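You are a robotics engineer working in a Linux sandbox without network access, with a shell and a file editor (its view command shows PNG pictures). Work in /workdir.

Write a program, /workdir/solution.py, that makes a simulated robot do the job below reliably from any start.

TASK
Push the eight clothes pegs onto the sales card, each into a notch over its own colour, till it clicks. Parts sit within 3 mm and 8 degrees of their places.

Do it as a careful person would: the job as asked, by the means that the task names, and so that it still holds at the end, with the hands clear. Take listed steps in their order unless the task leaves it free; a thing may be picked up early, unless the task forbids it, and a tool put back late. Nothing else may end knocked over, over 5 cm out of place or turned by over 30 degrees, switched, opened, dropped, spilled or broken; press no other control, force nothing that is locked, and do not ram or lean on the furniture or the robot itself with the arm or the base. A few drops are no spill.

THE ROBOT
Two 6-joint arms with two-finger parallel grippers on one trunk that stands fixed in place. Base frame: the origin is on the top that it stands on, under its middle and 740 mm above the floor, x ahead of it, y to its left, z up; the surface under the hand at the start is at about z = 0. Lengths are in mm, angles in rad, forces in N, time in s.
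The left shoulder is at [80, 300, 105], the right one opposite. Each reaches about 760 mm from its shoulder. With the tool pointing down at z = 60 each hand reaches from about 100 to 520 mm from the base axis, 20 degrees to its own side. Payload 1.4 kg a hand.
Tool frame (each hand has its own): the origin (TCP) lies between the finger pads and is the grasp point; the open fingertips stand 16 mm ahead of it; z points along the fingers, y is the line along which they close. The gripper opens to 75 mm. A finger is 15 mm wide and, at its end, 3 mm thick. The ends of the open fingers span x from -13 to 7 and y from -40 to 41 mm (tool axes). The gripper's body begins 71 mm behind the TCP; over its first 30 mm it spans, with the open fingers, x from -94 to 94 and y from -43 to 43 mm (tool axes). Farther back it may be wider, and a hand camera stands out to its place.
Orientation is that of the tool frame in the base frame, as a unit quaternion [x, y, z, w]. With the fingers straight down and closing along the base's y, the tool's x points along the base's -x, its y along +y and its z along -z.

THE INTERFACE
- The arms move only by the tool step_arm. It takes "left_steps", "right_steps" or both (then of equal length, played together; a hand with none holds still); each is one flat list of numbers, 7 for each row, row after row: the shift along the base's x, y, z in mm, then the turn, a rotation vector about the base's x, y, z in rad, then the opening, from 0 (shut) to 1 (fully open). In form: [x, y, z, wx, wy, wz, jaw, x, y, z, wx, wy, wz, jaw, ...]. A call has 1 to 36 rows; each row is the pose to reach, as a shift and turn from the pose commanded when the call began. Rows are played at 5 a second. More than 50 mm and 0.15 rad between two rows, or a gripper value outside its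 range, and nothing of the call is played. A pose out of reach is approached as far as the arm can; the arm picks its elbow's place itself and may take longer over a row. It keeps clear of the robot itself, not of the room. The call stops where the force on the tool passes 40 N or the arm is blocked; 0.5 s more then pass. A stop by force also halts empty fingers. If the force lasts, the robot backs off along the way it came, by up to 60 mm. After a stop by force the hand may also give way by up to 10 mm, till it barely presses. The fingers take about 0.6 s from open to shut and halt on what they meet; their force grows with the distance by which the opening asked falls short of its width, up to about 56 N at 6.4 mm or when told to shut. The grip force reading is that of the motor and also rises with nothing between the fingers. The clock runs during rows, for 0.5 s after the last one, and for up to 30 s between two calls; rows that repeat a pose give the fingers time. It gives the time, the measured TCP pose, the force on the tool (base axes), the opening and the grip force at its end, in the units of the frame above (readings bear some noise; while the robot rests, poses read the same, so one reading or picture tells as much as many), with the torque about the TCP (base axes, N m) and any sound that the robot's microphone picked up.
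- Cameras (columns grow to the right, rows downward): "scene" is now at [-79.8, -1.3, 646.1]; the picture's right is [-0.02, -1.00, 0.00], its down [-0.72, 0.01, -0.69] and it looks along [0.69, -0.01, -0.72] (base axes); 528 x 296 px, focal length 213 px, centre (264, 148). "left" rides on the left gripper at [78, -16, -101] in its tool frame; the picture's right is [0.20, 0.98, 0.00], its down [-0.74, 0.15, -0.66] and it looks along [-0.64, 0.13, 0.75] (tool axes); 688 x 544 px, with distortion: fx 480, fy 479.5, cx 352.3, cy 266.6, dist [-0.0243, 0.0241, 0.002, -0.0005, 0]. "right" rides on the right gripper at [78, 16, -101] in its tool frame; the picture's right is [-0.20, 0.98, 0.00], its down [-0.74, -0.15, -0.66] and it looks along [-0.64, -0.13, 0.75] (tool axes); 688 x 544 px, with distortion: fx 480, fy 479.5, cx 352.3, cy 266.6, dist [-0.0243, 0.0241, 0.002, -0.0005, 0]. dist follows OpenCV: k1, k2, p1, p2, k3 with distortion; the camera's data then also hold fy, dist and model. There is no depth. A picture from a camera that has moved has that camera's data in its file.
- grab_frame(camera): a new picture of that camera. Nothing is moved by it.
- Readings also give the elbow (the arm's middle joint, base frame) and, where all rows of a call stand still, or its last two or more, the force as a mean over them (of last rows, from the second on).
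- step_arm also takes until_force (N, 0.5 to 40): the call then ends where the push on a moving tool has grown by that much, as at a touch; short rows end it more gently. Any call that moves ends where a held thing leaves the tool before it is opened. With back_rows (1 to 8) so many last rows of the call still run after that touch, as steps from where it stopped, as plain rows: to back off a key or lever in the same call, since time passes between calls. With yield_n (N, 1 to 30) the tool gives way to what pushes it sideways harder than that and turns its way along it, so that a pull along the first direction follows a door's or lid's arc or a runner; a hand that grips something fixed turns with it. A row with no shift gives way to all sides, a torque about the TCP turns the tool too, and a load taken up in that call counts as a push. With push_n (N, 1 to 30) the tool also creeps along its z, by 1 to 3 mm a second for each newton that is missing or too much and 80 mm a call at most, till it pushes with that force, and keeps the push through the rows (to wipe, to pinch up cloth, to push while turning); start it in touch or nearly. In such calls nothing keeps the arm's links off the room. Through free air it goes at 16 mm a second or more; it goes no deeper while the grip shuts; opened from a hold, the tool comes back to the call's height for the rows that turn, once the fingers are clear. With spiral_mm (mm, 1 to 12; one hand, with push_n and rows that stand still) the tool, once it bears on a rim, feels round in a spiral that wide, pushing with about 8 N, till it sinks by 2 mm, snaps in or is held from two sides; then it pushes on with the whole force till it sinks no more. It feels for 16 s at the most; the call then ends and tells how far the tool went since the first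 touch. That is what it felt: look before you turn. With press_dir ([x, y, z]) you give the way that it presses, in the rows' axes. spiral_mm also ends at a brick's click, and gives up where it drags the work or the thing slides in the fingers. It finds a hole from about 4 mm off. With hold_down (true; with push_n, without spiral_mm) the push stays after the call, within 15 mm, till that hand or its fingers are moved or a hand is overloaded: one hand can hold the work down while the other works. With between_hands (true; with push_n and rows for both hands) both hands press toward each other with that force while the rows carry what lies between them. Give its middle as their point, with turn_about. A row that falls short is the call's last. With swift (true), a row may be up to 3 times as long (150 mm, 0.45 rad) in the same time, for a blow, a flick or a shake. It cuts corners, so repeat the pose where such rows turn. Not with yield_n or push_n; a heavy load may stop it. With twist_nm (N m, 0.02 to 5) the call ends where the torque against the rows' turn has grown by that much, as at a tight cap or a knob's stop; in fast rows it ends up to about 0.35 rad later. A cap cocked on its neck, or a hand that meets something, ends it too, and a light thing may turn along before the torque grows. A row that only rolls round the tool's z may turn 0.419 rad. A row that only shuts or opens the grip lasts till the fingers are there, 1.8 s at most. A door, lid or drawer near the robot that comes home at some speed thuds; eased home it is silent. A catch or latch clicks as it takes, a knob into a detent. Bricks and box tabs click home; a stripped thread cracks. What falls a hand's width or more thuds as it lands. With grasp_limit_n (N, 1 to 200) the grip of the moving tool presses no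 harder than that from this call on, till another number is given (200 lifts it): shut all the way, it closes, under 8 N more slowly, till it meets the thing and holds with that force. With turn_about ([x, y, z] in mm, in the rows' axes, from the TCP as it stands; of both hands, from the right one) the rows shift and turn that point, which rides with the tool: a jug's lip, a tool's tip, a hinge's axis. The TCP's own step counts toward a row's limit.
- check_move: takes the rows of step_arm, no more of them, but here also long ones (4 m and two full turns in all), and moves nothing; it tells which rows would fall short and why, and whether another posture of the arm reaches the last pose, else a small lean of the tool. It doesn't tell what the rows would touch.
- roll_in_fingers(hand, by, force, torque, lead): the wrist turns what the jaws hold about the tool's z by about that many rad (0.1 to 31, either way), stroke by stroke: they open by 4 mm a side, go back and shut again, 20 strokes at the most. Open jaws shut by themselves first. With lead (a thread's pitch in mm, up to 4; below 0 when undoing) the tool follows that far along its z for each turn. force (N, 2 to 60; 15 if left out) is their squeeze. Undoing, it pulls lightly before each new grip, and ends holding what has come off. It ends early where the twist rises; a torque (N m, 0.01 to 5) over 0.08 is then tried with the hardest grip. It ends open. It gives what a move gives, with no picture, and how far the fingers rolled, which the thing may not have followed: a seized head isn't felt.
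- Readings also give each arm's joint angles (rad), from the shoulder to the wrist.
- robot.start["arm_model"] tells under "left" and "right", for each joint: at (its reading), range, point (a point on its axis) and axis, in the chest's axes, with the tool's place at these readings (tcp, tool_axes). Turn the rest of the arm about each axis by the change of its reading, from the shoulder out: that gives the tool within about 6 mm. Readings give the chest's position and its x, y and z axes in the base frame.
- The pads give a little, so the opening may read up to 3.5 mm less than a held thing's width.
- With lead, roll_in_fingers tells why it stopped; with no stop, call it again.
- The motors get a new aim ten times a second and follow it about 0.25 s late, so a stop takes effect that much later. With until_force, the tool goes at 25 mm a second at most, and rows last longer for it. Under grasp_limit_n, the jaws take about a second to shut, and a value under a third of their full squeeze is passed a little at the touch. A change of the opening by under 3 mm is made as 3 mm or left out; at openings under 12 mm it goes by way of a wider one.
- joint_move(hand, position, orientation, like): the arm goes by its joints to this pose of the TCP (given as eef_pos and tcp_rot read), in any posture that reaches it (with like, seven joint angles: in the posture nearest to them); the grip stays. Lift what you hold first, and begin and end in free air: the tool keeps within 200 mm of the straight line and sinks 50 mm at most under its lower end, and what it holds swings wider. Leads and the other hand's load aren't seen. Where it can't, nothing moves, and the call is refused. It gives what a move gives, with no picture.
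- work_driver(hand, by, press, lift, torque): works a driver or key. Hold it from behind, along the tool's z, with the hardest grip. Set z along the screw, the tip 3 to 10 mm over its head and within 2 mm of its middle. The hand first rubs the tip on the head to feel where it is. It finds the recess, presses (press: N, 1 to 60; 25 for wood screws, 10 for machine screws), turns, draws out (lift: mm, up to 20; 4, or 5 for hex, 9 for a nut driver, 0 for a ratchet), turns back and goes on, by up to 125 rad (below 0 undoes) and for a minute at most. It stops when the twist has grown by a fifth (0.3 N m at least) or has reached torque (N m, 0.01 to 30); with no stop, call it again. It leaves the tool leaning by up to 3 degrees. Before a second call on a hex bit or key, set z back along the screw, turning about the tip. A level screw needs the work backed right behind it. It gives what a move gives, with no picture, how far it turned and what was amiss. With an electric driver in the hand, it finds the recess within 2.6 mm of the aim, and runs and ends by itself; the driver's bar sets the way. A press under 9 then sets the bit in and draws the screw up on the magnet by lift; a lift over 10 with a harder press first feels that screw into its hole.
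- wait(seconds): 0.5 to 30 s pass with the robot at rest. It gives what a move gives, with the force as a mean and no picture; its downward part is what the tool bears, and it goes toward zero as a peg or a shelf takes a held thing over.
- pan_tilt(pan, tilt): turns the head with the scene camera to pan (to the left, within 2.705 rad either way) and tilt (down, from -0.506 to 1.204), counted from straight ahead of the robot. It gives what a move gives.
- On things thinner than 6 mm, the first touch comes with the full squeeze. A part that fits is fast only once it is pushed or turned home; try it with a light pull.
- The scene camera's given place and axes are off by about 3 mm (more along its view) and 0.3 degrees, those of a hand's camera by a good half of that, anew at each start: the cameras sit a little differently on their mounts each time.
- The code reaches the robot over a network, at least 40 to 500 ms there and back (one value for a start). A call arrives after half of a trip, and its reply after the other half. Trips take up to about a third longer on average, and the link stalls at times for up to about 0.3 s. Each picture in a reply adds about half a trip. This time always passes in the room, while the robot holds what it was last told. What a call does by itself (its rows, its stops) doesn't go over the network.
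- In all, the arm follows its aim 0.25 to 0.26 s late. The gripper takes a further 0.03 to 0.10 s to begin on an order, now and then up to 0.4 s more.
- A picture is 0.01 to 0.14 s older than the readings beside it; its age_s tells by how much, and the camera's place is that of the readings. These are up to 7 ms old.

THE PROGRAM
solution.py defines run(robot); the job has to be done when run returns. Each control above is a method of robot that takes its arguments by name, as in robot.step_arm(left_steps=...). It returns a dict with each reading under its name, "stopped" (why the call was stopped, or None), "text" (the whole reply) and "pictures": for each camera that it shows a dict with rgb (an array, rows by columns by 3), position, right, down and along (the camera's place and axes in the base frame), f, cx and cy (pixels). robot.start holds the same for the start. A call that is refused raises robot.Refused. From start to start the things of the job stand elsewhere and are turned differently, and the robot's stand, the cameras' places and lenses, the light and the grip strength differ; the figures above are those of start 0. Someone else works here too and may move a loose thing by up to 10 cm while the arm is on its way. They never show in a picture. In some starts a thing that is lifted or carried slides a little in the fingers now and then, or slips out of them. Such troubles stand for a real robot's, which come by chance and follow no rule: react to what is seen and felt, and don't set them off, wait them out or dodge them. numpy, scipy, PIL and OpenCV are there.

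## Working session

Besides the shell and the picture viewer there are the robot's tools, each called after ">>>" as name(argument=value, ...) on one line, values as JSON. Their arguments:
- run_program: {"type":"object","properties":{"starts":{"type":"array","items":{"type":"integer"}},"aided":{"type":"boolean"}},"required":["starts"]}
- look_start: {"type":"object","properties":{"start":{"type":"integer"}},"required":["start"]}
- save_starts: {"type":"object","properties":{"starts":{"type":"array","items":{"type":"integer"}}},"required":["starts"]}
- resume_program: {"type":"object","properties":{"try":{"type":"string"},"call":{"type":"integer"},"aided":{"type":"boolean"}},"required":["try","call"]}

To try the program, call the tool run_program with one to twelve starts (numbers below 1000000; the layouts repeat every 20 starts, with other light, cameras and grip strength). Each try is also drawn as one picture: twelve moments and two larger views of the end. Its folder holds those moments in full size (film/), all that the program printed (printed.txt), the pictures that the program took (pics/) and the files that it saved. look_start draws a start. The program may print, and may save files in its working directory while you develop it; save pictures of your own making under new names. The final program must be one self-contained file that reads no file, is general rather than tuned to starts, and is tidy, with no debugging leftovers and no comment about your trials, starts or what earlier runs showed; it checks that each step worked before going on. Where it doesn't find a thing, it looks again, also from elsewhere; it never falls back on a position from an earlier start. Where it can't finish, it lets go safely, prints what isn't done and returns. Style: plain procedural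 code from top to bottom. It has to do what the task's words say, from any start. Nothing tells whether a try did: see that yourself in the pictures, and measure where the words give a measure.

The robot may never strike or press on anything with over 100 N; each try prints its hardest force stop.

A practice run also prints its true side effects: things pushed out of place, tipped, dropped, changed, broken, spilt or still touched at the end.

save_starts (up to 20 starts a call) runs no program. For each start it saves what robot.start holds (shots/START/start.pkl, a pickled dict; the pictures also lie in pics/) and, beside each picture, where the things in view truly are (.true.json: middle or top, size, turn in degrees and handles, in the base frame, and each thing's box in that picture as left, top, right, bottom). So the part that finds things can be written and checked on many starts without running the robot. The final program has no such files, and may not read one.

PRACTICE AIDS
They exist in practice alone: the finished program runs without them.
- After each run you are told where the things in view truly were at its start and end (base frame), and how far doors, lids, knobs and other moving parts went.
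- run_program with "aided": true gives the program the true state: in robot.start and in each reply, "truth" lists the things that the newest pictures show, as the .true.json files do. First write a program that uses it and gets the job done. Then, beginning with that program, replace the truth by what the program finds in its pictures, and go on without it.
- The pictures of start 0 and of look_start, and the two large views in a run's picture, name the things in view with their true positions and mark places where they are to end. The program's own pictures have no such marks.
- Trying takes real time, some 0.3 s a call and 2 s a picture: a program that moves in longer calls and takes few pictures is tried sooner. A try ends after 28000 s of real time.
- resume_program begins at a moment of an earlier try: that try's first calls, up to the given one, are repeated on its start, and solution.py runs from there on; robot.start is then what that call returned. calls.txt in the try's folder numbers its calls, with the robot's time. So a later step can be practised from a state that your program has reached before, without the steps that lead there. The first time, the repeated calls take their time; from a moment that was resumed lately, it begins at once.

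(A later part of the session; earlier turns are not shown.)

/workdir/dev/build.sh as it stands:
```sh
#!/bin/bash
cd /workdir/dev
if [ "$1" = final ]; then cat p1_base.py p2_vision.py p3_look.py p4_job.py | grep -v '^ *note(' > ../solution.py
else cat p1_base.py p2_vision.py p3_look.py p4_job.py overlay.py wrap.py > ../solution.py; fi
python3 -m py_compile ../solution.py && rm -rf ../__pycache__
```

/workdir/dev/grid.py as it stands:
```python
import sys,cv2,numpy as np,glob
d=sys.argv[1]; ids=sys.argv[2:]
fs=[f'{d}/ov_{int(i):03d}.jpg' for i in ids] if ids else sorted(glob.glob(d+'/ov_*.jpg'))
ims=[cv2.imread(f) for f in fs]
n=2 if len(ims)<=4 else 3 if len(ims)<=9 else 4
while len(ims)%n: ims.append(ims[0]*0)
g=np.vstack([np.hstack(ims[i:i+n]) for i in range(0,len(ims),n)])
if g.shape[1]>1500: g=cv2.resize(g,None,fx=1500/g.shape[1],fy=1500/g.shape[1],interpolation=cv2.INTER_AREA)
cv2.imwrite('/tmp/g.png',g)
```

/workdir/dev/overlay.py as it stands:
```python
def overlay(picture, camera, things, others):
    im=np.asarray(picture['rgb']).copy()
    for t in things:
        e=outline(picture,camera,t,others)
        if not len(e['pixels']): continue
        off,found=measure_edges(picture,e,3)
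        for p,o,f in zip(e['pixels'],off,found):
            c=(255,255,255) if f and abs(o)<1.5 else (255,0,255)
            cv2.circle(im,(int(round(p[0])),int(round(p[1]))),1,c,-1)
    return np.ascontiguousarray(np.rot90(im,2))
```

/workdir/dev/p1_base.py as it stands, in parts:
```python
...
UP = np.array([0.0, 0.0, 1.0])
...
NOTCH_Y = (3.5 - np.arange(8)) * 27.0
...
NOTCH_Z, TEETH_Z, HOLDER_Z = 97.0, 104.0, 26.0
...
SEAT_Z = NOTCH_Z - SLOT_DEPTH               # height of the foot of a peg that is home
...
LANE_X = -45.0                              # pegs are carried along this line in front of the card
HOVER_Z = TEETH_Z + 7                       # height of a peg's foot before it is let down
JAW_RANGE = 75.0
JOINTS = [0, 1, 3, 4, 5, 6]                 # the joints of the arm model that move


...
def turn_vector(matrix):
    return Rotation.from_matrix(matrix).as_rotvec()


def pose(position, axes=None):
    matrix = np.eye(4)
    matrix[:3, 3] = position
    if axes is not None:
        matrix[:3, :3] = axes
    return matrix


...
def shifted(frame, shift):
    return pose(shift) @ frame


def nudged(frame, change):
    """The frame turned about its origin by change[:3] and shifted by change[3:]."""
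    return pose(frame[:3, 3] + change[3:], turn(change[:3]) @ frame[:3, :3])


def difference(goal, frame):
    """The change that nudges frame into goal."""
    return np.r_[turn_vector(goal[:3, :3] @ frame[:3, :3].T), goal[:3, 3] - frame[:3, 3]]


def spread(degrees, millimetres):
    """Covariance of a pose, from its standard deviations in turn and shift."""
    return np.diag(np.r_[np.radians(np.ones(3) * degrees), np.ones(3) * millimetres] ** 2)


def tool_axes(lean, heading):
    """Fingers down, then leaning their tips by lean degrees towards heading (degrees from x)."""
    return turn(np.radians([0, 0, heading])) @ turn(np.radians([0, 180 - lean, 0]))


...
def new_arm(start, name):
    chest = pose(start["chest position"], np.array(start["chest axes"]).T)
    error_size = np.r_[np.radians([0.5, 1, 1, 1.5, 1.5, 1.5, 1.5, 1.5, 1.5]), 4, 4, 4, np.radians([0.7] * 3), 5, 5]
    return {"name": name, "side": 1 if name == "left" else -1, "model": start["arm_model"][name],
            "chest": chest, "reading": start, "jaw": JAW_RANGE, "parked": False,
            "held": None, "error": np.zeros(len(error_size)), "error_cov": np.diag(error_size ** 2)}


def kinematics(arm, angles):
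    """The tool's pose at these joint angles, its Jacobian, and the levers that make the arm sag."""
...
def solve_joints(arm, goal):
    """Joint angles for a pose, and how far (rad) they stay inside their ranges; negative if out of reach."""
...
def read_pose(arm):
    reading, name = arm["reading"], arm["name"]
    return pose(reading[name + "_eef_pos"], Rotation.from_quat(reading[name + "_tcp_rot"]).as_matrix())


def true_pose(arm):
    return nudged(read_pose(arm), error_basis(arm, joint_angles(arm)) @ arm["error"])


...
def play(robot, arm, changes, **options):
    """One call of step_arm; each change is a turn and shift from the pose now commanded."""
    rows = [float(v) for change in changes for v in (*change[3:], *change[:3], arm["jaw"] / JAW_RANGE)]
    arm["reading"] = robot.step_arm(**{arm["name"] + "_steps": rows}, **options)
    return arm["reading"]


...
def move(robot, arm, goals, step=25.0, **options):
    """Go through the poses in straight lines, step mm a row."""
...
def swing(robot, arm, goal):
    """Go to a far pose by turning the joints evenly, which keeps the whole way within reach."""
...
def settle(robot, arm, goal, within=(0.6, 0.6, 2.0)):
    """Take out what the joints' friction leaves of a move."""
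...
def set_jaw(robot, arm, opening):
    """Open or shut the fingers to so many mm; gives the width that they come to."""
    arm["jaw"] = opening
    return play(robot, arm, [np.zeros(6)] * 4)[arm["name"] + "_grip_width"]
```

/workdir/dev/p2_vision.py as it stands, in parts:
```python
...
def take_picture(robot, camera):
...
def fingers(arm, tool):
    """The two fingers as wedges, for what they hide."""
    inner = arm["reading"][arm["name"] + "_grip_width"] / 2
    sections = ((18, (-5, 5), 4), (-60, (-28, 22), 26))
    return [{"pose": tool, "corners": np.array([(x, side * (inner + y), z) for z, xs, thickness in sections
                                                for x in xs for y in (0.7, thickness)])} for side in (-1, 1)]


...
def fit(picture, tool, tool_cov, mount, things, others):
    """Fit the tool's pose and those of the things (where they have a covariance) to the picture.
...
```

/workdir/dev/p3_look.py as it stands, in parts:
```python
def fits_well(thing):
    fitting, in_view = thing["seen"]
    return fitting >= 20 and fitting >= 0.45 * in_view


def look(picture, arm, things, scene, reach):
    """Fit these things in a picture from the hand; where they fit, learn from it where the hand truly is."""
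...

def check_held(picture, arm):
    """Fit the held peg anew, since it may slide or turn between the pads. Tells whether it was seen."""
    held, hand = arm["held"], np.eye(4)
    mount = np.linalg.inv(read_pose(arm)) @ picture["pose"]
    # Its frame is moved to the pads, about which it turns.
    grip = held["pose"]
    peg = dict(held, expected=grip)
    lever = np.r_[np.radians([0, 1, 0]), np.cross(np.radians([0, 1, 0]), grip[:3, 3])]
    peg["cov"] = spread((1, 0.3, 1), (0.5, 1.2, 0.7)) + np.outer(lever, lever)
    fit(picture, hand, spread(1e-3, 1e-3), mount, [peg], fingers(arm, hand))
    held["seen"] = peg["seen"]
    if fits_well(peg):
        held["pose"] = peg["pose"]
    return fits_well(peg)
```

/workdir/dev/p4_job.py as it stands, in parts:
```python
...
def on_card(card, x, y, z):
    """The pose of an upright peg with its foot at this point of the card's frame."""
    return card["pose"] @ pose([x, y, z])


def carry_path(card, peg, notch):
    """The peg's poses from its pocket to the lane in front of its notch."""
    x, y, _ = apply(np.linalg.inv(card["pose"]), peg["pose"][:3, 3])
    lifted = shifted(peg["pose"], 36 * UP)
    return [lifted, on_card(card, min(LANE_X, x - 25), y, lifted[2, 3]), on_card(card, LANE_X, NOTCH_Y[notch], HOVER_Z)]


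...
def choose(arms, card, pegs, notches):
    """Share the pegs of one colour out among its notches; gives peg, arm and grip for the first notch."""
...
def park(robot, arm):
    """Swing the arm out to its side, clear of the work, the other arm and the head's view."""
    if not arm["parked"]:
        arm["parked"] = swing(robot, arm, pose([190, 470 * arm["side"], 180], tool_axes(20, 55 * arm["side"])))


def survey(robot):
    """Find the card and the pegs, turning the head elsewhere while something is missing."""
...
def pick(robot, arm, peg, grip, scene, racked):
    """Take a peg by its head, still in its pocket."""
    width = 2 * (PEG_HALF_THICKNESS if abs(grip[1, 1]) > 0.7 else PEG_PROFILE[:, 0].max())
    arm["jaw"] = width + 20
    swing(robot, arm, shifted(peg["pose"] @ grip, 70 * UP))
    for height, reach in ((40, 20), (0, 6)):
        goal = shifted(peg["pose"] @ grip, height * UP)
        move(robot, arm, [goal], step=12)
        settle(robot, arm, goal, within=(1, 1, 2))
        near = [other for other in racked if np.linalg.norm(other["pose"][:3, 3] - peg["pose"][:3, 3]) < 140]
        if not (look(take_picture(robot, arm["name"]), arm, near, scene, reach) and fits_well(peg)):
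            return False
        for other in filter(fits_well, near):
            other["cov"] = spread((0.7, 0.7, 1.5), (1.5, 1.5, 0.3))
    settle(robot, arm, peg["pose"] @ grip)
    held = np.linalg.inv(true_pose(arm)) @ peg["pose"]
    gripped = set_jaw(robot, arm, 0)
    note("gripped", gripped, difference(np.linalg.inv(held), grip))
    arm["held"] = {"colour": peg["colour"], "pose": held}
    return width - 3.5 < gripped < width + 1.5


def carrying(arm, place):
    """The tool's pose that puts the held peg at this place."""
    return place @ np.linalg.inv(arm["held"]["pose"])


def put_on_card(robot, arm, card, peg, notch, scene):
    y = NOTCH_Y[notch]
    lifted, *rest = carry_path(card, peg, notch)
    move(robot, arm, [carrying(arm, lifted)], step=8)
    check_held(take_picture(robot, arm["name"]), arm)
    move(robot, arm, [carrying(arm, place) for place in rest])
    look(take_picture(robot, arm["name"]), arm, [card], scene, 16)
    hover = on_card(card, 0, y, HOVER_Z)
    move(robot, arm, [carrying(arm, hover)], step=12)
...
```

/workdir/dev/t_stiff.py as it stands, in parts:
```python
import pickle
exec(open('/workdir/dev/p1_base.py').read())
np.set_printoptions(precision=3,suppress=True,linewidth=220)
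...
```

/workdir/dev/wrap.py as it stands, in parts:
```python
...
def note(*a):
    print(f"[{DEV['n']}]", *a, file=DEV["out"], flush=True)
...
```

```bash
cd /workdir && python3 - <<'EOF'
s=open('dev/p1_base.py').read()
s=s.replace("JOINTS = [0, 1, 3, 4, 5, 6]                 # the joints of the arm model that move",
"""JOINTS = [0, 1, 3, 4, 5, 6]                 # the joints of the arm model that move
STIFFNESS = np.array([80, 80, 80, 10, 10, 10]) * 1000.0     # of these joints, N mm a rad""")
open('dev/p1_base.py','w').write(s)

s=open('dev/p3_look.py').read()
a=s.index('def check_held')
s=s[:a]+'''def check_held(picture, arm):
    """Fit the held peg anew, since it may slide or turn between the pads. Tells whether it was seen."""
    held, hand = arm["held"], np.eye(4)
    mount = np.linalg.inv(read_pose(arm)) @ picture["pose"]
    grip = held["expected"]
    turning = np.r_[0, 1, 0, np.cross([0, 1, 0], grip[:3, 3])] * np.radians(1)
    sliding = np.r_[0, 0, 0, grip[:3, 2]]
    peg = dict(held, cov=spread((1, 0.1, 1), (1, 1.5, 1)) + 3 ** 2 * np.outer(turning, turning)
               + 2 ** 2 * np.outer(sliding, sliding))
    fit(picture, hand, spread(1e-3, 1e-3), mount, [peg], fingers(arm, hand))
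    held["seen"] = peg["seen"]
    if fits_well(peg):
        held["pose"] = peg["pose"]
    return fits_well(peg)


'''
open('dev/p3_look.py','w').write(s)

s=open('dev/p4_job.py').read()
s=s.replace('''arm["held"] = {"colour": peg["colour"], "pose": held}''','''arm["held"] = {"colour": peg["colour"], "pose": held, "expected": held}''')
a=s.index('def put_on_card')
s=s[:a]+'''def foot_on_card(arm, card):
    """Where the held peg's foot is, in the card's frame."""
    return (np.linalg.inv(card["pose"]) @ true_pose(arm) @ arm["held"]["pose"])[:3, 3]


def look_at_card(picture, arm, card, scene, reach):
    seen = look(picture, arm, [card], scene, reach)
    if seen:
        card["cov"] = spread((0.01, 0.15, 0.01), 0.01)
    return seen


def line_up(robot, arm, card, scene, y, aside):
    """Bring the held peg over its notch, by what the hand's camera shows of both."""
    move(robot, arm, [carrying(arm, on_card(card, aside, y, HOVER_Z))], step=10)
    for _ in range(4):
        settle(robot, arm, carrying(arm, on_card(card, aside, y, HOVER_Z)))
        picture = take_picture(robot, arm["name"])
        if not check_held(picture, arm):
            return False
        look_at_card(picture, arm, card, scene, 4)
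        miss = foot_on_card(arm, card) - [aside, y, HOVER_Z]
        note("hover miss", miss)
        if np.abs(miss[:2]).max() < 1.0:
            break
    return True


def press_home(robot, arm, card):
    """Push straight down, ever harder, till the peg clicks; then take the load off. Tells whether it did.

    The joints are springs, so each is told to go beyond its place by what its share of the push needs.
    """
    begin = command = read_pose(arm)
    clicked = False

    def pushing(force):
        angles = solve_joints(arm, shifted(begin, UP * (read_pose(arm)[2, 3] - begin[2, 3])))[0]
        return kinematics(arm, angles - force * kinematics(arm, angles)[1][5] / STIFFNESS)[0]

    for force in (3, 6, 9, 12, 15, 18, 21, 24, 27, 30, 33, 35, 35):
        change = difference(pushing(force), command)
        reading = play(robot, arm, [change / 2, change, change])
        command = nudged(command, change)
        clicked = "snap" in reading.get("heard", "") or "click" in reading.get("heard", "")
        note("push", force, foot_on_card(arm, card), np.degrees(difference(read_pose(arm), begin)[:3]), reading[arm["name"] + "_force"], reading[arm["name"] + "_moment"])
        if clicked or reading["stopped"] or foot_on_card(arm, card)[2] < SEAT_Z - 8:
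            break
    if not reading["stopped"]:
        change = difference(shifted(pushing(0), UP), command)
        reading = play(robot, arm, [change * share for share in (0.2, 0.4, 0.6, 0.8, 1, 1)])
        note("unload", foot_on_card(arm, card), np.degrees(difference(read_pose(arm), begin)[:3]), reading[arm["name"] + "_force"], reading[arm["name"] + "_moment"])
    return clicked


def put_on_card(robot, arm, card, peg, notch, scene):
    y = NOTCH_Y[notch]
    lifted, *rest = carry_path(card, peg, notch)
    move(robot, arm, [carrying(arm, lifted)], step=8)
    check_held(take_picture(robot, arm["name"]), arm)
    move(robot, arm, [carrying(arm, place) for place in rest])
    card["cov"] = spread((0.01, 1, 0.01), 0.01)
    look_at_card(take_picture(robot, arm["name"]), arm, card, scene, 16)
    for aside in (0, 3, -3, 5, -5):
        if not line_up(robot, arm, card, scene, y, aside):
            return False
        move(robot, arm, [carrying(arm, on_card(card, aside, y, NOTCH_Z - 11))], step=4)
        note("entered", aside, foot_on_card(arm, card), arm["reading"][arm["name"] + "_force"])
        if foot_on_card(arm, card)[2] < NOTCH_Z - 5 and press_home(robot, arm, card):
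            return True
        move(robot, arm, [shifted(true_pose(arm), UP * (HOVER_Z + 8 - foot_on_card(arm, card)[2]))], step=6)
    return False


def let_go(robot, arm, card):
    """Open just enough to pass between the neighbours, and draw the fingers up and back."""
    set_jaw(robot, arm, arm["reading"][arm["name"] + "_grip_width"] + 5.5)
    arm["held"] = None
    above = shifted(true_pose(arm), 38 * UP)
    move(robot, arm, [above], step=6)
    arm["jaw"] = 60
    move(robot, arm, [shifted(above, card["pose"][:3, :3] @ [LANE_X, 0, 5])], step=15)


def sits_home(robot, arm, card, peg, notch, scene):
    """Look whether the peg stands in its place on the card."""
    picture = take_picture(robot, arm["name"])
    card["cov"] = spread((0.01, 1, 0.01), 0.01)
    look_at_card(picture, arm, card, scene, 10)
    place = on_card(card, 0, NOTCH_Y[notch], SEAT_Z)
    peg.update(pose=place, cov=spread(1, (0.5, 1, 5)), floor=TEETH_Z)
    mount = np.linalg.inv(read_pose(arm)) @ picture["pose"]
    fit(picture, true_pose(arm), spread(1e-3, 1e-3), mount, [peg], scene + fingers(arm, true_pose(arm)))
    miss = difference(peg["pose"], place)
    note("seated", peg["seen"], np.degrees(miss[:3]), miss[3:])
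    return fits_well(peg) and np.linalg.norm(miss[3:]) < 3


def run(robot):
    arms = [new_arm(robot.start, name) for name in ("left", "right")]
    for arm in arms:
        x, y, z = read_pose(arm)[:3, 3]
        move(robot, arm, [pose([x - 30, y, max(z, 165)], tool_axes(12, 0))])
        park(robot, arm)
    card, pegs = survey(robot)
    note(card["pose"][:3, 3], card["colours"], [(p["colour"], p["pose"][:2, 3]) for p in pegs])
    scene = [card] + pegs
    for colour in range(4):
        notches = [n for n in range(8) if card["colours"][n] == colour]
        while notches:
            peg, arm, grip = choose(arms, card, [p for p in pegs if p["colour"] == colour], notches)
            notch = notches.pop(0)
            note("=====", notch, arm["name"], peg["pose"][:3, 3], np.degrees(turn_vector(grip[:3, :3] @ tool_axes(0, 0).T)))
            for other in arms:
                if other is not arm:
                    park(robot, other)
            arm["parked"] = False
            if not arm["error"].any():
                swing(robot, arm, on_card(card, LANE_X - 10, NOTCH_Y[notch], HOVER_Z) @ grip)
                look_at_card(take_picture(robot, arm["name"]), arm, card, scene, 24)
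            if not pick(robot, arm, peg, grip, scene, pegs):
                print("pick failed", notch)
                return
            pegs = [p for p in pegs if p is not peg]
            scene = [thing for thing in scene if thing is not peg]
            if not put_on_card(robot, arm, card, peg, notch, scene):
                print("put failed", notch)
                return
            let_go(robot, arm, card)
            peg["pose"] = on_card(card, 0, NOTCH_Y[notch], SEAT_Z)
            scene.append(peg)
            if not sits_home(robot, arm, card, peg, notch, scene):
                print("not home", notch)
    for arm in arms:
        park(robot, arm)
'''
open('dev/p4_job.py','w').write(s)
EOF
dev/build.sh
```

```text
(no output)
```

>>> run_program(starts=[0], aided=true)

```text
start 0: the program ran to its end; ended at 112 s after 82 calls; force stops 0; side effects: red peg is still touched; picture: runs/011_start0/film.png
truly, at the start (base frame, mm): clothes peg middle [240.0, 234.0, 42.0], turned -90.0 degrees; clothes peg middle [240.0, -192.0, 42.0], turned -90.0 degrees; clothes peg middle [240.0, 318.0, 42.0], turned -90.0 degrees; clothes peg middle [240.0, -318.0, 42.0], turned -90.0 degrees; clothes peg middle [240.0, 276.0, 42.0], turned -90.0 degrees; clothes peg middle [240.0, 192.0, 42.0], turned -90.0 degrees; clothes peg middle [240.0, -276.0, 42.0], turned -90.0 degrees; clothes peg middle [240.0, -234.0, 42.0], turned -90.0 degrees; leaflet middle [538.0, -126.0, 133.0], turned -82.0 degrees; sales card carton middle [630.0, -520.0, 70.0], turned -93.0 degrees; sales card middle [260.0, 0.0, 55.0], turned -90.0 degrees
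truly, at the end (base frame, mm): clothes peg middle [257.0, 94.0, 145.0], turned -90.0 degrees; clothes peg middle [240.0, -192.0, 42.0], turned -90.0 degrees; clothes peg middle [240.0, 318.0, 42.0], turned -90.0 degrees; clothes peg middle [240.0, -318.0, 42.0], turned -90.0 degrees; clothes peg middle [240.0, 276.0, 42.0], turned -90.0 degrees; clothes peg middle [240.0, 192.0, 42.0], turned -90.0 degrees; clothes peg middle [240.0, -276.0, 42.0], turned -90.0 degrees; clothes peg middle [240.0, -234.0, 42.0], turned -90.0 degrees; sales card middle [261.0, 0.0, 55.0], turned -90.0 degrees; leaflet middle [538.0, -126.0, 133.0], turned -82.0 degrees
put failed 0
```

```bash
cd /workdir && cat runs/011_start0/notes.txt | sed 's/array//g' | head -80; python3 dev/grid.py runs/011_start0
```

```text
[6] [260.3   4.4   0. ] [0, 1, 2, 3, 3, 2, 1, 0] [(0, ([ 240.5, -230.8])), (0, ([240.4, 239.7])), (1, ([ 235.8, -270.5])), (1, ([ 234.5, -185.3])), (2, ([239.8, 197.1])), (2, ([241.2, 325.4])), (3, ([ 242.8, -318.5])), (3, ([242.8, 283.5]))]
[6] ===== 0 left [240.4 239.7   6. ] [  0. -26.   0.]
[8] look left True [(188, 191)] [2.6 1.2 1.8] [ 6.5 14.2 -7.1] 
[11] look left True [(65, 67), (46, 58), (68, 68), (67, 67)] [-1.  -0.5 -0.3] [ 1.6 -2.1  1.9] 
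[13] look left True [(65, 67), (48, 59), (67, 69), (47, 47)] [-0.1 -0.   0. ] [ 0.7  0.7 -0. ] 
[15] gripped 11.2 [ 0.  -0.  -0.   0.3  0.  -0.2]
[17] held True (63, 63) [ 0.1  1.4 -0.4] [ 1.4 -0.6 -1. ]
[19] look left True [(180, 182)] [ 0.2  0.1 -0.1] [-0.3 -0.1 -0.2] held centre [-45.1  94.8 147.7] true [-46.  95. 148.] tilt 1 yaw -91.0
[25] held True (59, 76) [ 0.2 -0.1  0.2] [ 0.1 -0.4  0.3]
[25] look left True [(31, 33)] [ 0.   0.  -0.1] [-1.2 -1.4  0.2] held centre [ -1.5  93.1 146.4] true [ -3.  93. 147.] tilt 1 yaw -91.0
[25] hover miss [-1.5 -1.4 -0.6]
[27] held True (59, 74) [-0.1 -0.3  0.1] [-0.5 -0.1 -0.1]
[27] look left True [(26, 29)] [-0.   0.  -0.1] [-0.1 -0.   0.4] held centre [ -0.6  94.4 146.7] true [ -2.  94. 147.] tilt 1 yaw -90.0
[27] hover miss [-0.5 -0.1 -0.3]
[28] entered 0 [ 0.8 93.9 86.6] [0.9, -2.1, 2.0]
[29] push 3 [-3.4 96.9 83.4] [ 0.7  1.  -0.2] [0.4, -0.4, 1.0] [-0.04, -0.02, -0.03]
[30] push 6 [-3.7 97.5 77.7] [0.7 1.3 0. ] [-0.8, -0.3, 1.1] [-0.03, -0.12, 0.08]
[31] push 9 [-4.1 98.8 68.7] [1.4 1.4 0.3] [0.4, -2.9, 3.4] [0.05, -0.07, -0.03]
[32] push 12 [-4.1 98.  66.1] [0.7 0.9 0. ] [0.0, -0.8, 12.1] [0.08, 0.02, 0.03]
[33] push 15 [-4.4 98.4 65.7] [0.8 1.  0.1] [0.7, -1.2, 15.6] [0.13, 0.06, 0.0]
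[34] push 18 [-5.5 98.9 65.2] [ 0.6  1.  -0.1] [0.6, 0.0, 18.5] [0.1, -0.02, -0.01]
[35] push 21 [ -6.9 100.6  62.2] [ 1.2  1.5 -0.2] [-0.3, -0.6, 20.3] [0.07, -0.01, 0.0]
[36] push 24 [ -8.  101.2  60.1] [ 1.4  1.8 -0.3] [-1.1, 0.1, 23.9] [0.16, 0.01, 0.0]
[37] push 27 [ -8.5 101.3  59.6] [ 1.1  1.6 -0.6] [-3.2, 0.5, 26.2] [0.16, 0.0, 0.08]
[38] push 30 [ -8.8 101.2  59.2] [ 1.1  1.6 -0.6] [-1.5, 0.8, 30.5] [0.14, 0.04, 0.05]
[39] push 33 [ -9.6 101.1  58.8] [ 1.1  1.8 -0.6] [-0.9, -0.5, 34.3] [0.16, 0.01, -0.01]
[40] push 35 [ -9.7 101.1  58.6] [ 1.1  1.8 -0.6] [-2.0, 0.0, 34.8] [0.14, -0.02, 0.01]
[41] push 35 [ -9.7 101.1  58.6] [ 1.1  1.8 -0.6] [-1.3, -0.2, 36.2] [0.19, 0.03, -0.01]
[42] unload [-0.9 98.8 67.3] [-0.  -0.2  0.1] [-2.4, -0.1, 6.2] [0.14, 0.16, 0.04]
[46] held True (60, 74) [-0.1  0.1  0. ] [ 0.2  0.2 -0. ]
[46] look left True [(20, 21)] [-0.  0. -0.] [-0.2 -0.2 -0.2] held centre [  2.7  93.9 146.9] true [  2.  94. 147.] tilt 1 yaw -90.0
[46] hover miss [-0.5 -0.5 -0.1]
[47] entered 3 [ 2.3 94.9 86.5] [0.7, -0.8, 1.2]
[48] push 3 [-0.9 95.7 83.7] [0.1 0.6 0. ] [-0.4, -0.3, 0.6] [-0.07, 0.0, 0.01]
[49] push 6 [-2.1 95.9 80.5] [ 0.1  0.7 -0.2] [-0.3, -0.8, 3.9] [0.0, 0.01, -0.01]
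[50] push 9 [-3.4 98.9 71.9] [1.1 1.4 0. ] [0.7, -1.0, 2.1] [-0.04, -0.12, 0.01]
[51] push 12 [-3.4 99.4 66.1] [1.1 1.3 0. ] [0.7, -1.6, 11.1] [0.06, 0.01, -0.02]
[52] push 15 [-4.  99.  65.4] [ 0.7  1.2 -0.3] [0.3, -1.4, 17.8] [0.14, 0.09, -0.04]
[53] push 18 [-5.3 99.7 64.3] [ 0.6  1.3 -0.5] [-0.8, 0.6, 16.4] [0.16, 0.04, -0.02]
[54] push 21 [ -6.4 101.1  61.3] [ 1.   1.4 -0.6] [-1.4, -1.5, 19.6] [0.14, -0.01, 0.03]
[55] push 24 [ -7.8 101.8  59.3] [ 0.9  1.5 -0.7] [-2.6, 0.7, 23.6] [0.1, -0.03, 0.07]
[56] push 27 [ -8.3 101.6  58.9] [ 1.   1.6 -1. ] [-1.4, 0.4, 28.2] [0.11, 0.07, 0.01]
[57] push 30 [ -8.7 101.6  58.9] [ 1.   1.7 -1. ] [-1.1, -1.0, 31.0] [0.18, 0.04, -0.01]
[58] push 33 [ -9.9 101.2  58.6] [ 1.   1.9 -1.1] [0.1, -1.7, 35.9] [0.25, 0.04, -0.04]
[59] push 35 [ -9.7 101.6  57.9] [ 1.   1.7 -1. ] [-1.8, 0.7, 36.3] [0.16, 0.04, 0.04]
[60] push 35 [ -9.7 101.6  58. ] [ 1.   1.7 -1. ] [-0.8, 0.4, 35.1] [0.19, -0.03, 0.01]
[61] unload [-0.4 99.9 66.8] [ 0.  -0.3 -0.1] [-2.3, 1.0, 5.8] [0.16, 0.24, 0.02]
[66] held True (57, 64) [0.2 0.2 0. ] [ 0.1  0.2 -0.2]
[66] look left True [(31, 34)] [-0.   0.1  0.1] [-0.8  1.2 -0.1] held centre [ -3.9  95.4 148.2] true [ -4.  95. 149.] tilt 1 yaw -90.0
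[66] hover miss [-1.   0.8  1.2]
[67] entered -3 [-2.5 94.4 95.9] [0.0, -1.3, 5.3]
[71] held True (64, 74) [0.  0.1 0.2] [ 0.3 -0.1 -0.1]
[71] look left False [(14, 16)] [0. 0. 0.] [0. 0. 0.] held centre [  4.9  94.3 147.2] true [  4.  93. 148.] tilt 2 yaw -90.0
[71] hover miss [-0.1 -0.2  0.2]
[72] entered 5 [ 5.3 94.6 95.9] [-0.5, 0.1, 4.6]
[78] held True (56, 64) [-0.   0.4 -0.4] [ 0.3  0.1 -0.2]
[78] look left True [(40, 43)] [-0.2 -0.  -0.1] [-0.3 -0.1  0.1] held centre [ -5.9  95.2 146.6] true [ -6.  95. 147.] tilt 2 yaw -90.0
[78] hover miss [-1.1  0.6 -0.4]
[80] held True (62, 63) [ 0.1 -0.5  0.4] [-0.5 -0.   0.1]
[80] look left True [(34, 35)] [-0.  -0.1 -0. ] [0.2 0.3 0. ] held centre [ -4.8  95.2 147.6] true [ -5.  95. 148.] tilt 2 yaw -90.0
[80] hover miss [0.4 0.7 0.6]
[81] entered -5 [-4.2 94.  96. ] [0.2, 0.3, 4.7]
```

View /tmp/g.png

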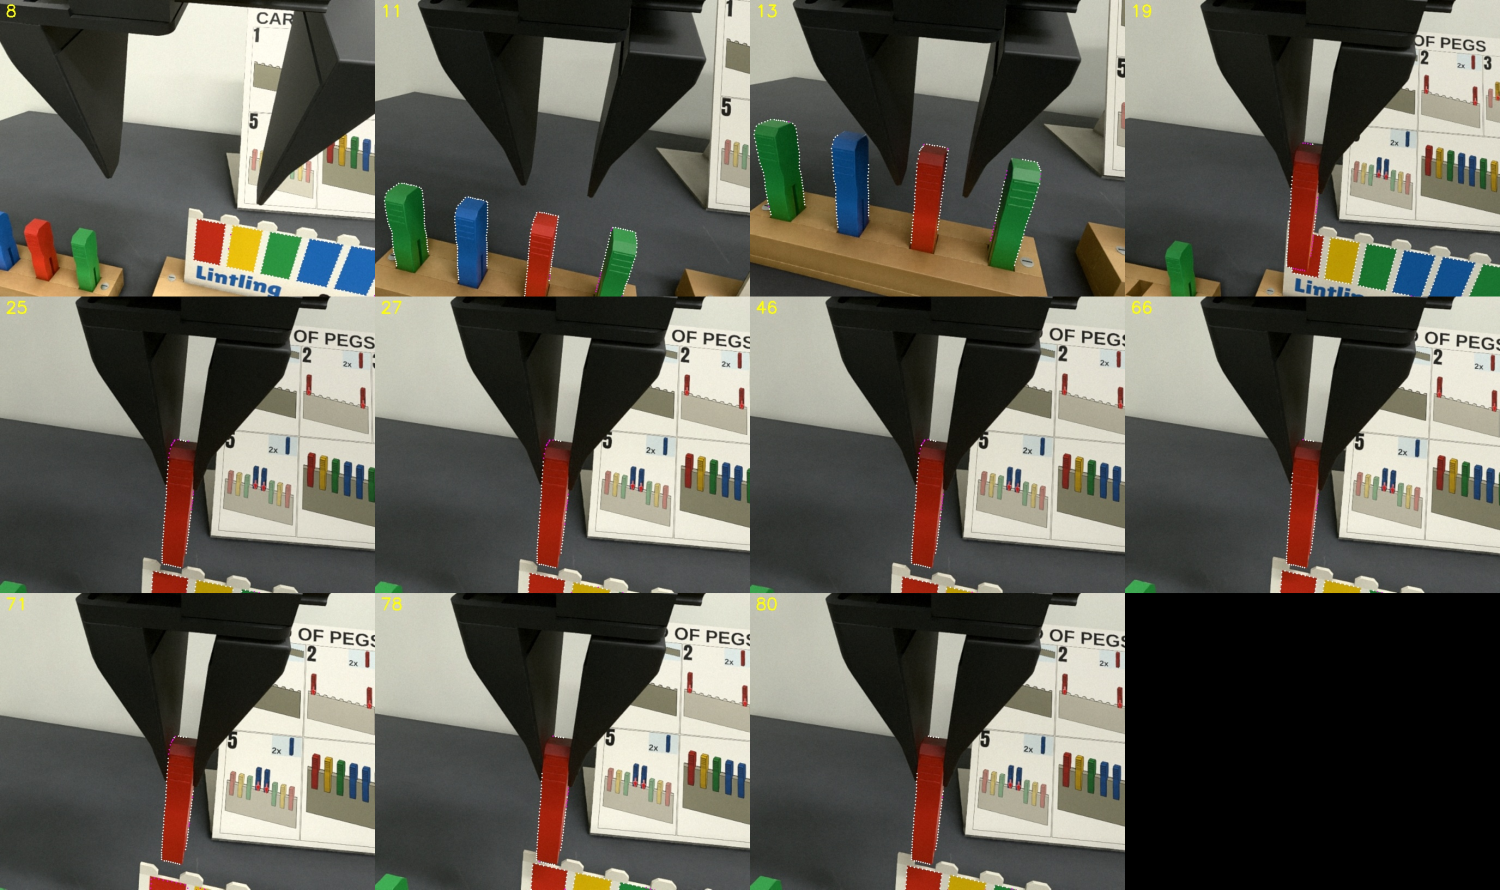

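```bash
cd /workdir && python3 - <<'EOF'
s=open('dev/p4_job.py').read()
a=s.index('def press_home'); b=s.index('def put_on_card')
s=s[:a]+'''def press_home(robot, arm, card):
    """Push straight down in steps till the peg clicks; then take the load off. Tells whether it did.

    The joints are springs, so each is told to go beyond its place by what its share of the load needs.
    """
    begin = command = read_pose(arm)

    def push(down, load, shares):
        nonlocal command
        angles = solve_joints(arm, shifted(begin, UP * (read_pose(arm)[2, 3] - begin[2, 3] - down)))[0]
        change = difference(kinematics(arm, angles - load * kinematics(arm, angles)[1][5] / STIFFNESS)[0], command)
        command = nudged(command, change)
        return play(robot, arm, [change * share for share in shares])

    load = 0.0
    for _ in range(30):
        reading = push(4, load, (0.5, 1, 1, 1))
        load = max(0.0, reading.get(arm["name"] + "_mean force", reading[arm["name"] + "_force"])[2] - 1)
        clicked = "snap" in reading.get("heard", "") or "click" in reading.get("heard", "")
        note("push", foot_on_card(arm, card), np.degrees(difference(read_pose(arm), begin)[:3]), reading.get(arm["name"] + "_mean force"), reading[arm["name"] + "_moment"])
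        if clicked or reading["stopped"] or load > 32 or foot_on_card(arm, card)[2] < SEAT_Z - 6 - load / 3:
            break
    if not reading["stopped"]:
        reading = push(-1 - load / 4, 0, (0.2, 0.4, 0.6, 0.8, 1, 1))
        note("unload", foot_on_card(arm, card), np.degrees(difference(read_pose(arm), begin)[:3]), reading[arm["name"] + "_force"], reading[arm["name"] + "_moment"])
    return clicked


'''+s[b:]
s=s.replace("for aside in (0, 3, -3, 5, -5):","for aside in (1, 4, -2, 1):")
open('dev/p4_job.py','w').write(s)
EOF
dev/build.sh
```

```text
(no output)
```

>>> run_program(starts=[0], aided=true)

```text
start 0: the program ran to its end; ended at 166 s after 117 calls; force stops 0; side effects: none; picture: runs/012_start0/film.png
truly, at the start (base frame, mm): clothes peg middle [240.0, 234.0, 42.0], turned -90.0 degrees; clothes peg middle [240.0, -192.0, 42.0], turned -90.0 degrees; clothes peg middle [240.0, 318.0, 42.0], turned -90.0 degrees; clothes peg middle [240.0, -318.0, 42.0], turned -90.0 degrees; clothes peg middle [240.0, 276.0, 42.0], turned -90.0 degrees; clothes peg middle [240.0, 192.0, 42.0], turned -90.0 degrees; clothes peg middle [240.0, -276.0, 42.0], turned -90.0 degrees; clothes peg middle [240.0, -234.0, 42.0], turned -90.0 degrees; leaflet middle [538.0, -126.0, 133.0], turned -82.0 degrees; sales card carton middle [630.0, -520.0, 70.0], turned -93.0 degrees; sales card middle [260.0, 0.0, 55.0], turned -90.0 degrees
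truly, at the end (base frame, mm): clothes peg middle [260.0, 95.0, 97.0], turned -90.0 degrees; clothes peg middle [240.0, -192.0, 42.0], turned -90.0 degrees; clothes peg middle [240.0, 318.0, 42.0], turned -90.0 degrees; clothes peg middle [240.0, -318.0, 42.0], turned -90.0 degrees; clothes peg middle [240.0, 276.0, 42.0], turned -90.0 degrees; clothes peg middle [240.0, 192.0, 42.0], turned -90.0 degrees; clothes peg middle [240.0, -276.0, 42.0], turned -90.0 degrees; clothes peg middle [260.0, -94.0, 98.0], turned -90.0 degrees; sales card middle [260.0, 0.0, 55.0], turned -90.0 degrees; leaflet middle [538.0, -126.0, 133.0], turned -82.0 degrees
pick failed 1
```

```bash
cd /workdir && cat runs/012_start0/notes.txt | sed 's/array//g' | head -120; ls runs/012_start0/
```

```text
[6] [260.4   4.2   0. ] [0, 1, 2, 3, 3, 2, 1, 0] [(0, ([ 240.8, -230.9])), (0, ([240.8, 240. ])), (1, ([ 235.5, -270.9])), (1, ([ 235.1, -186. ])), (2, ([241.3, 198.1])), (2, ([240.7, 324.6])), (3, ([ 242. , -317.8])), (3, ([242.6, 283. ]))]
[6] ===== 0 left [240.8 240.    6. ] [  0. -26.   0.]
[8] look left True [(189, 192)] [2.5 1.2 1.7] [ 7.1 14.1 -6.9] 
[11] look left True [(66, 67), (47, 59), (67, 68), (67, 67)] [-1.  -0.4 -0.3] [ 1.3 -2.1  1.5] 
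[13] look left True [(64, 67), (49, 60), (66, 69), (48, 48)] [-0.1 -0.   0. ] [ 0.5  0.1 -0. ] 
[17] gripped 11.2 [ 0.   0.   0.  -0.4 -0.  -1.4]
[19] held True (62, 62) [-0.   1.6  0.2] [ 1.6 -0.2 -1.1]
[21] look left True [(178, 184)] [ 0.2  0.3 -0.2] [-0.6 -0.  -0.5] held centre [-44.7  95.7 146.8] true [-46.  95. 147.] tilt 2 yaw -90.0
[24] held True (56, 62) [-0.  -0.3 -0.1] [-0.2 -0.1  0.5]
[24] look left True [(28, 30)] [-0.   0.  -0.1] [-0.4 -1.1  0.5] held centre [  0.4  92.8 147.1] true [ -1.  93. 148.] tilt 2 yaw -90.0
[24] hover miss [-0.3 -1.6  0.1]
[30] held True (60, 74) [0.2 0.4 0.1] [ 0.5 -0.4 -0.2]
[30] look left True [(29, 31)] [ 0.   0.  -0.1] [-0.2 -0.2  0.1] held centre [  0.9  93.4 146.8] true [ -1.  93. 147.] tilt 1 yaw -90.0
[30] hover miss [-0.4 -1.2 -0.2]
[33] held True (61, 74) [ 0.  -0.2 -0. ] [-0.3 -0.2 -0.1]
[33] look left True [(26, 26)] [-0.  -0.1  0.1] [0.3 0.5 0. ] held centre [  1.1  95.1 147.5] true [  0.  95. 148.] tilt 2 yaw -90.0
[33] hover miss [0.3 0.5 0.5]
[34] entered 1 [ 1.  94.7 86.6] [1.1, -1.4, 0.4]
[35] push [ 0.6 95.3 84.2] [ 0.   0.1 -0. ] [0.23, -0.95, 2.51] [0.03, 0.05, -0.02]
[36] push [-0.2 95.5 82.7] [-0.2  0.  -0.1] [-0.28, -1.12, 3.42] [0.04, 0.04, 0.02]
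[37] push [-0.9 94.8 82.2] [-0.3  0.1 -0.3] [-0.56, 0.68, 3.95] [0.03, 0.01, 0.0]
[38] push [-0.5 94.9 81.7] [-0.4  0.  -0.1] [-0.39, -0.85, 5.03] [0.01, 0.04, 0.01]
[39] push [-0.8 94.8 81.1] [-0.3  0.1 -0.1] [-0.18, 0.55, 5.26] [0.0, 0.04, -0.03]
[40] push [-1.3 94.5 80.9] [-0.3  0.1 -0.2] [0.34, -0.83, 6.27] [0.03, 0.07, -0.04]
[41] push [-1.3 95.1 77.2] [-0.1  0.3 -0. ] [-0.42, 0.53, 4.52] [-0.02, 0.05, -0.04]
[42] push [-0.7 95.3 76.3] [-0.2  0.2 -0.1] [-0.22, -0.14, 4.58] [0.02, 0.07, -0.02]
[43] push [-0.8 95.3 76.2] [-0.2  0.2 -0.2] [-0.2, 0.08, 5.34] [0.02, 0.0, 0.03]
[44] push [-1.1 95.3 75.9] [-0.4  0.2 -0.1] [-0.94, -0.3, 5.69] [0.04, 0.03, 0.03]
[45] push [-1.1 95.4 75.7] [-0.3  0.1 -0.1] [-0.61, -0.84, 6.63] [0.05, 0.07, 0.0]
[46] push [-1.4 95.1 74.8] [-0.4  0.2 -0.1] [-0.38, -0.78, 8.32] [0.06, 0.07, 0.02]
[47] push [-1.8 95.2 74. ] [-0.4  0.3 -0.2] [-1.06, 0.14, 8.64] [0.02, 0.05, 0.03]
[48] push [-1.8 95.2 74. ] [-0.5  0.3 -0.3] [-0.55, -1.07, 9.56] [0.06, 0.06, 0.03]
[49] push [-2.  94.9 73.4] [-0.6  0.3 -0.1] [-0.02, -0.13, 10.55] [0.03, 0.07, -0.01]
[50] push [-2.3 94.9 73.2] [-0.5  0.3 -0.3] [-1.14, 0.35, 10.63] [0.0, 0.08, -0.04]
[51] push [-2.1 95.  72.9] [-0.6  0.3 -0.1] [-0.76, -0.36, 12.04] [0.02, 0.08, -0.02]
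[52] push [-2.6 94.8 72.4] [-0.5  0.4 -0.4] [-0.18, -0.5, 13.7] [0.03, 0.13, 0.03]
[53] push [-2.8 94.8 71.9] [-0.6  0.4 -0.3] [-0.9, -1.01, 15.09] [0.09, 0.06, 0.01]
[54] push [-4.  95.4 68.1] [-0.2  0.8 -0.2] [0.14, -0.61, 14.27] [0.02, 0.04, 0.0]
[55] push [-3.2 95.1 66.6] [-0.5  0.5 -0.3] [-0.85, -0.33, 15.05] [0.11, 0.05, -0.02]
[56] push [-3.4 95.6 62.6] [-0.   0.9 -0.4] [-0.94, 0.04, 14.04] [0.03, 0.03, 0.03]
[57] push [-3.  95.3 61.6] [-0.3  0.6 -0.3] [-0.84, -0.18, 14.63] [0.02, 0.03, -0.01]
[58] step_arm STOPPED: None ['heard: snap']
[58] push [-3.7 95.5 58.8] [-0.2  0.7 -0.2] [-0.25, 0.63, 13.92] [0.01, 0.03, -0.04]
[59] unload [-0.3 95.4 61.3] [ 0.   0.3 -0. ] [-0.3, 0.6, -1.1] [0.01, 0.01, 0.0]
[63] look left True [(196, 200)] [ 0.  -0.1  0.2] [ 0.4  0.4 -0.5] 
[63] seated (34, 41) [ 0.  -0.  -0.1] [-0.   0.4  0.6]
[63] ===== 7 right [ 240.8 -230.9    6. ] [  0. -26.   0.]
[66] look right True [(219, 220)] [-0.2  2.8 -1.6] [ 1.9 -0.3 -5.4] 
[69] look right True [(60, 67), (68, 68), (60, 61), (61, 67)] [ 1.  -0.3  0.3] [-0.9  2.9  1.2] 
[71] look right True [(60, 68), (45, 48), (59, 61), (64, 68)] [ 0.1 -0.1 -0. ] [-0.  -0.1 -0.2] 
[72] gripped 10.9 [ 0.  -0.  -0.  -0.3  0.2  0.3]
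[74] held True (61, 63) [-0.7  1.7  0.4] [ 1.7  0.4 -1.4]
[76] look right True [(178, 181)] [-0.1  0.   0. ] [ 0.2 -0.4 -0.6] held centre [-45.9 -95.7 145.9] true [-47. -96. 146.] tilt 1 yaw -90.0
[78] held True (51, 63) [0.3 0.  0.3] [-0.1  0.1  0.1]
[78] look right True [(21, 24)] [-0.   0.   0.1] [-0.4  0.8  0.1] held centre [  0.9 -93.7 148.9] true [ -1. -94. 150.] tilt 2 yaw -90.0
[78] hover miss [-0.   0.6  1.9]
[79] entered 1 [  1.9 -93.2  85.8] [0.1, 1.4, 1.5]
[80] push [  1.3 -93.3  83.6] [0.3 0.  0.1] [-0.17, 0.81, 2.19] [0.0, 0.05, -0.03]
[81] push [  0.9 -93.5  83.2] [0.4 0.  0.1] [-0.25, 0.9, 4.55] [-0.04, 0.08, -0.06]
[82] push [ -0.2 -93.8  80.5] [0.6 0.2 0.5] [-0.49, 0.9, 4.86] [-0.02, 0.06, -0.02]
[83] push [ -0.5 -93.2  79.2] [0.5 0.3 0.5] [0.06, 0.87, 5.59] [-0.05, 0.01, 0.03]
[84] push [ -1.3 -93.8  75. ] [0.5 0.7 0.4] [-0.9, -0.09, 4.03] [0.03, -0.05, -0.01]
[85] push [ -0.6 -93.9  74.7] [0.6 0.5 0.5] [-1.39, 0.14, 5.44] [-0.04, 0.08, -0.05]
[86] push [ -1.  -93.6  74.2] [0.8 0.3 0.6] [-1.03, -0.19, 6.37] [-0.01, 0.1, 0.03]
[87] push [ -1.5 -93.   73.8] [0.9 0.3 0.7] [-0.55, -0.25, 7.86] [0.03, 0.09, 0.01]
[88] push [ -1.3 -93.4  73. ] [0.8 0.5 0.6] [-0.47, -0.26, 9.16] [-0.07, 0.05, -0.01]
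[89] push [ -1.7 -93.1  72.3] [0.9 0.6 0.7] [-0.07, 0.45, 10.8] [-0.03, 0.08, 0.0]
[90] push [ -2.  -93.2  71.4] [0.8 0.7 0.6] [-0.47, 0.13, 11.72] [-0.02, 0.08, 0.05]
[91] push [ -2.1 -93.1  70.9] [0.9 0.7 0.7] [-0.86, -1.13, 12.1] [-0.01, 0.05, 0.0]
[92] push [ -2.3 -93.   68.1] [0.9 0.7 0.7] [-0.03, 0.47, 12.49] [0.0, 0.09, 0.0]
[93] push [ -2.2 -93.3  65.5] [0.8 0.8 0.7] [-0.97, 0.25, 11.75] [-0.03, 0.03, -0.03]
[94] push [ -1.9 -93.   63.4] [0.6 0.8 0.8] [-0.17, 1.36, 12.08] [-0.03, 0.08, 0.0]
[95] push [ -2.5 -93.1  60.6] [0.6 0.8 0.8] [-0.21, -0.13, 11.51] [-0.02, 0.06, -0.01]
[96] step_arm STOPPED: None ['heard: snap']
[96] push [ -2.6 -93.   59. ] [0.8 0.8 0.7] [0.24, 0.65, 12.62] [0.0, 0.07, -0.01]
[97] unload [  0.2 -93.8  61.9] [0.3 0.5 0.5] [-0.5, 0.7, 0.1] [0.01, 0.0, 0.01]
[101] look right True [(192, 196)] [ 0.  -0.1 -0.1] [ 0.3 -0.5 -0.3] 
[101] seated (35, 41) [-0.2  0.4 -0.8] [ 0.1 -0.2  0.8]
[101] ===== 1 right [ 239.6 -273.8    6. ] [  0. -34.   0.]
[104] look right True [(63, 63), (37, 37), (65, 67)] [-0.2  0.  -0.1] [-0.6 -0.6  0.2] 
[111] look right True [(64, 64), (37, 40), (61, 67)] [ 0. -0.  0.] [-0.   0.3  0.2] 
[117] gripped 0.0 [-0.   0.  -0.  -0.9 -0.3 37.6]
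calls.txt
film
film.png
notes.txt
ov_008.jpg
ov_011.jpg
ov_013.jpg
ov_021.jpg
ov_024.jpg
ov_030.jpg
ov_033.jpg
ov_063.jpg
ov_066.jpg
ov_069.jpg
ov_071.jpg
ov_076.jpg
ov_078.jpg
ov_101.jpg
ov_104.jpg
ov_111.jpg
pics
printed.txt
solution.py
```

```bash
cd /workdir && cat dev/p1_base.py > solution.py && cat >> solution.py <<'EOF'
def run(robot):
    arm=new_arm(robot.start,'right'); arm['jaw']=32
    print(robot.start['right_eef_pos'],robot.start['right_joint angles'])
    here=read_pose(arm)
    for x,y,z,lean in ((240,-274,70,34),(240,-274,70,30),(240,-274,70,26),(190,-292,70,26),(190,-292,70,22),(190,-292,70,18),(190,-292,70,10),(190,-292,70,0),(165,-292,106,18),(165,-100,175,30),(165,0,175,30)):
        c=difference(pose([x,y,z],tool_axes(lean,0)),here)
        r=robot.check_move(right_steps=[float(v) for v in (*c[3:],*c[:3],0.4)])
        print(x,y,z,lean,{k:v for k,v in r.items() if k!='pictures'})
    r=play(robot,arm,[np.array([0,0,0,0,0,-20.]),np.array([0,0,0,0,0,-40.])])
    print(r['text'])
EOF
```

```text
(no output)
```

>>> resume_program(try="012_start0", call=104)

```text
start 0: the program ran to its end; ended at 157 s after 12 calls; force stops 0; side effects: none; picture: runs/013_start0/film.png
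truly, at the start (base frame, mm): clothes peg middle [240.0, 234.0, 42.0], turned -90.0 degrees; clothes peg middle [240.0, -192.0, 42.0], turned -90.0 degrees; clothes peg middle [240.0, 318.0, 42.0], turned -90.0 degrees; clothes peg middle [240.0, -318.0, 42.0], turned -90.0 degrees; clothes peg middle [240.0, 276.0, 42.0], turned -90.0 degrees; clothes peg middle [240.0, 192.0, 42.0], turned -90.0 degrees; clothes peg middle [240.0, -276.0, 42.0], turned -90.0 degrees; clothes peg middle [240.0, -234.0, 42.0], turned -90.0 degrees; leaflet middle [538.0, -126.0, 133.0], turned -82.0 degrees; sales card carton middle [630.0, -520.0, 70.0], turned -93.0 degrees; sales card middle [260.0, 0.0, 55.0], turned -90.0 degrees
truly, at the end (base frame, mm): clothes peg middle [260.0, 95.0, 97.0], turned -90.0 degrees; clothes peg middle [240.0, -192.0, 42.0], turned -90.0 degrees; clothes peg middle [240.0, 318.0, 42.0], turned -90.0 degrees; clothes peg middle [240.0, -318.0, 42.0], turned -90.0 degrees; clothes peg middle [240.0, 276.0, 42.0], turned -90.0 degrees; clothes peg middle [240.0, 192.0, 42.0], turned -90.0 degrees; clothes peg middle [240.0, -276.0, 42.0], turned -90.0 degrees; clothes peg middle [260.0, -94.0, 98.0], turned -90.0 degrees; sales card middle [260.0, 0.0, 55.0], turned -90.0 degrees; leaflet middle [538.0, -126.0, 133.0], turned -82.0 degrees
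t does with the tool turned by [-0.262, 0.0, -0.052] rad about the base axes)", 'right hand would fall short': "row 1 (row 1: the arm would meet the robot's body; short by 49.0 mm and 0.332 rad; no clear posture reaches the last pose from here; it does with the tool turned by [-0.262, 0.0, -0.052] rad about the base axes)"}
190 -292 70 0 {'stopped': None, 'text': "right hand would fall short: row 1 (row 1: the arm would meet the robot's body; short by 3.0 mm and 0.035 rad; no clear posture reaches the last pose from here; it does with the tool turned by [-0.262, 0.0, 0.0] rad about the base axes)", 'right hand would fall short': "row 1 (row 1: the arm would meet the robot's body; short by 3.0 mm and 0.035 rad; no clear posture reaches the last pose from here; it does with the tool turned by [-0.262, 0.0, 0.0] rad about the base axes)"}
165 -292 106 18 {'stopped': None, 'text': "right hand would fall short: row 1 (row 1: the arm would meet the robot's body; short by 48.0 mm and 0.209 rad; no clear posture reaches the last pose from here; it does with the tool turned by [-0.244, 0.0, -0.087] rad about the base axes)", 'right hand would fall short': "row 1 (row 1: the arm would meet the robot's body; short by 48.0 mm and 0.209 rad; no clear posture reaches the last pose from here; it does with the tool turned by [-0.244, 0.0, -0.087] rad about the base axes)"}
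165 -100 175 30 {'stopped': None, 'text': 'every row is in reach', 'every row is in reach': ''}
165 0 175 30 {'stopped': None, 'text': 'every row is in reach', 'every row is in reach': ''}
time_s: 157.1
left_eef_pos: [184.2, 468.0, 186.4]
left_tcp_rot: [-0.441, 0.876, 0.095, 0.172]
left_force: [-0.1, -0.3, 0.4]
left_moment: [0.01, 0.02, 0.04]
left_grip_width: 60.2
left_gripper_force: 0.0
left_joint angles: [-0.92, -0.4, 0.0, 1.901, 1.246, 1.592, 0.01]
left_elbow: [9.8, 233.9, 348.1]
right_eef_pos: [239.2, -279.1, 111.7]
right_tcp_rot: [-0.002, 0.951, -0.022, 0.308]
right_force: [0.5, 0.5, 0.3]
right_moment: [-0.03, 0.04, -0.04]
right_grip_width: 32.3
right_gripper_force: 0.1
right_joint angles: [0.237, -0.801, 0.0, 2.435, 0.902, 1.749, 0.176]
right_elbow: [-105.0, -340.1, 289.3]
right hand out of reach, approached as far as the arm can: row 1 (row 1: the arm would meet the robot's body; short by 17.0 mm and 0.0 rad)
right joints allow a turn about the tool's z of: [2.094, 0.0]
chest position: [0.1, 0.0, 105.1]
chest axes: [[1.0, 0.0, 0.0], [0.0, 1.0, 0.0], [0.0, 0.0, 1.0]]
head pan, tilt: [-0.002, 1.0]
```

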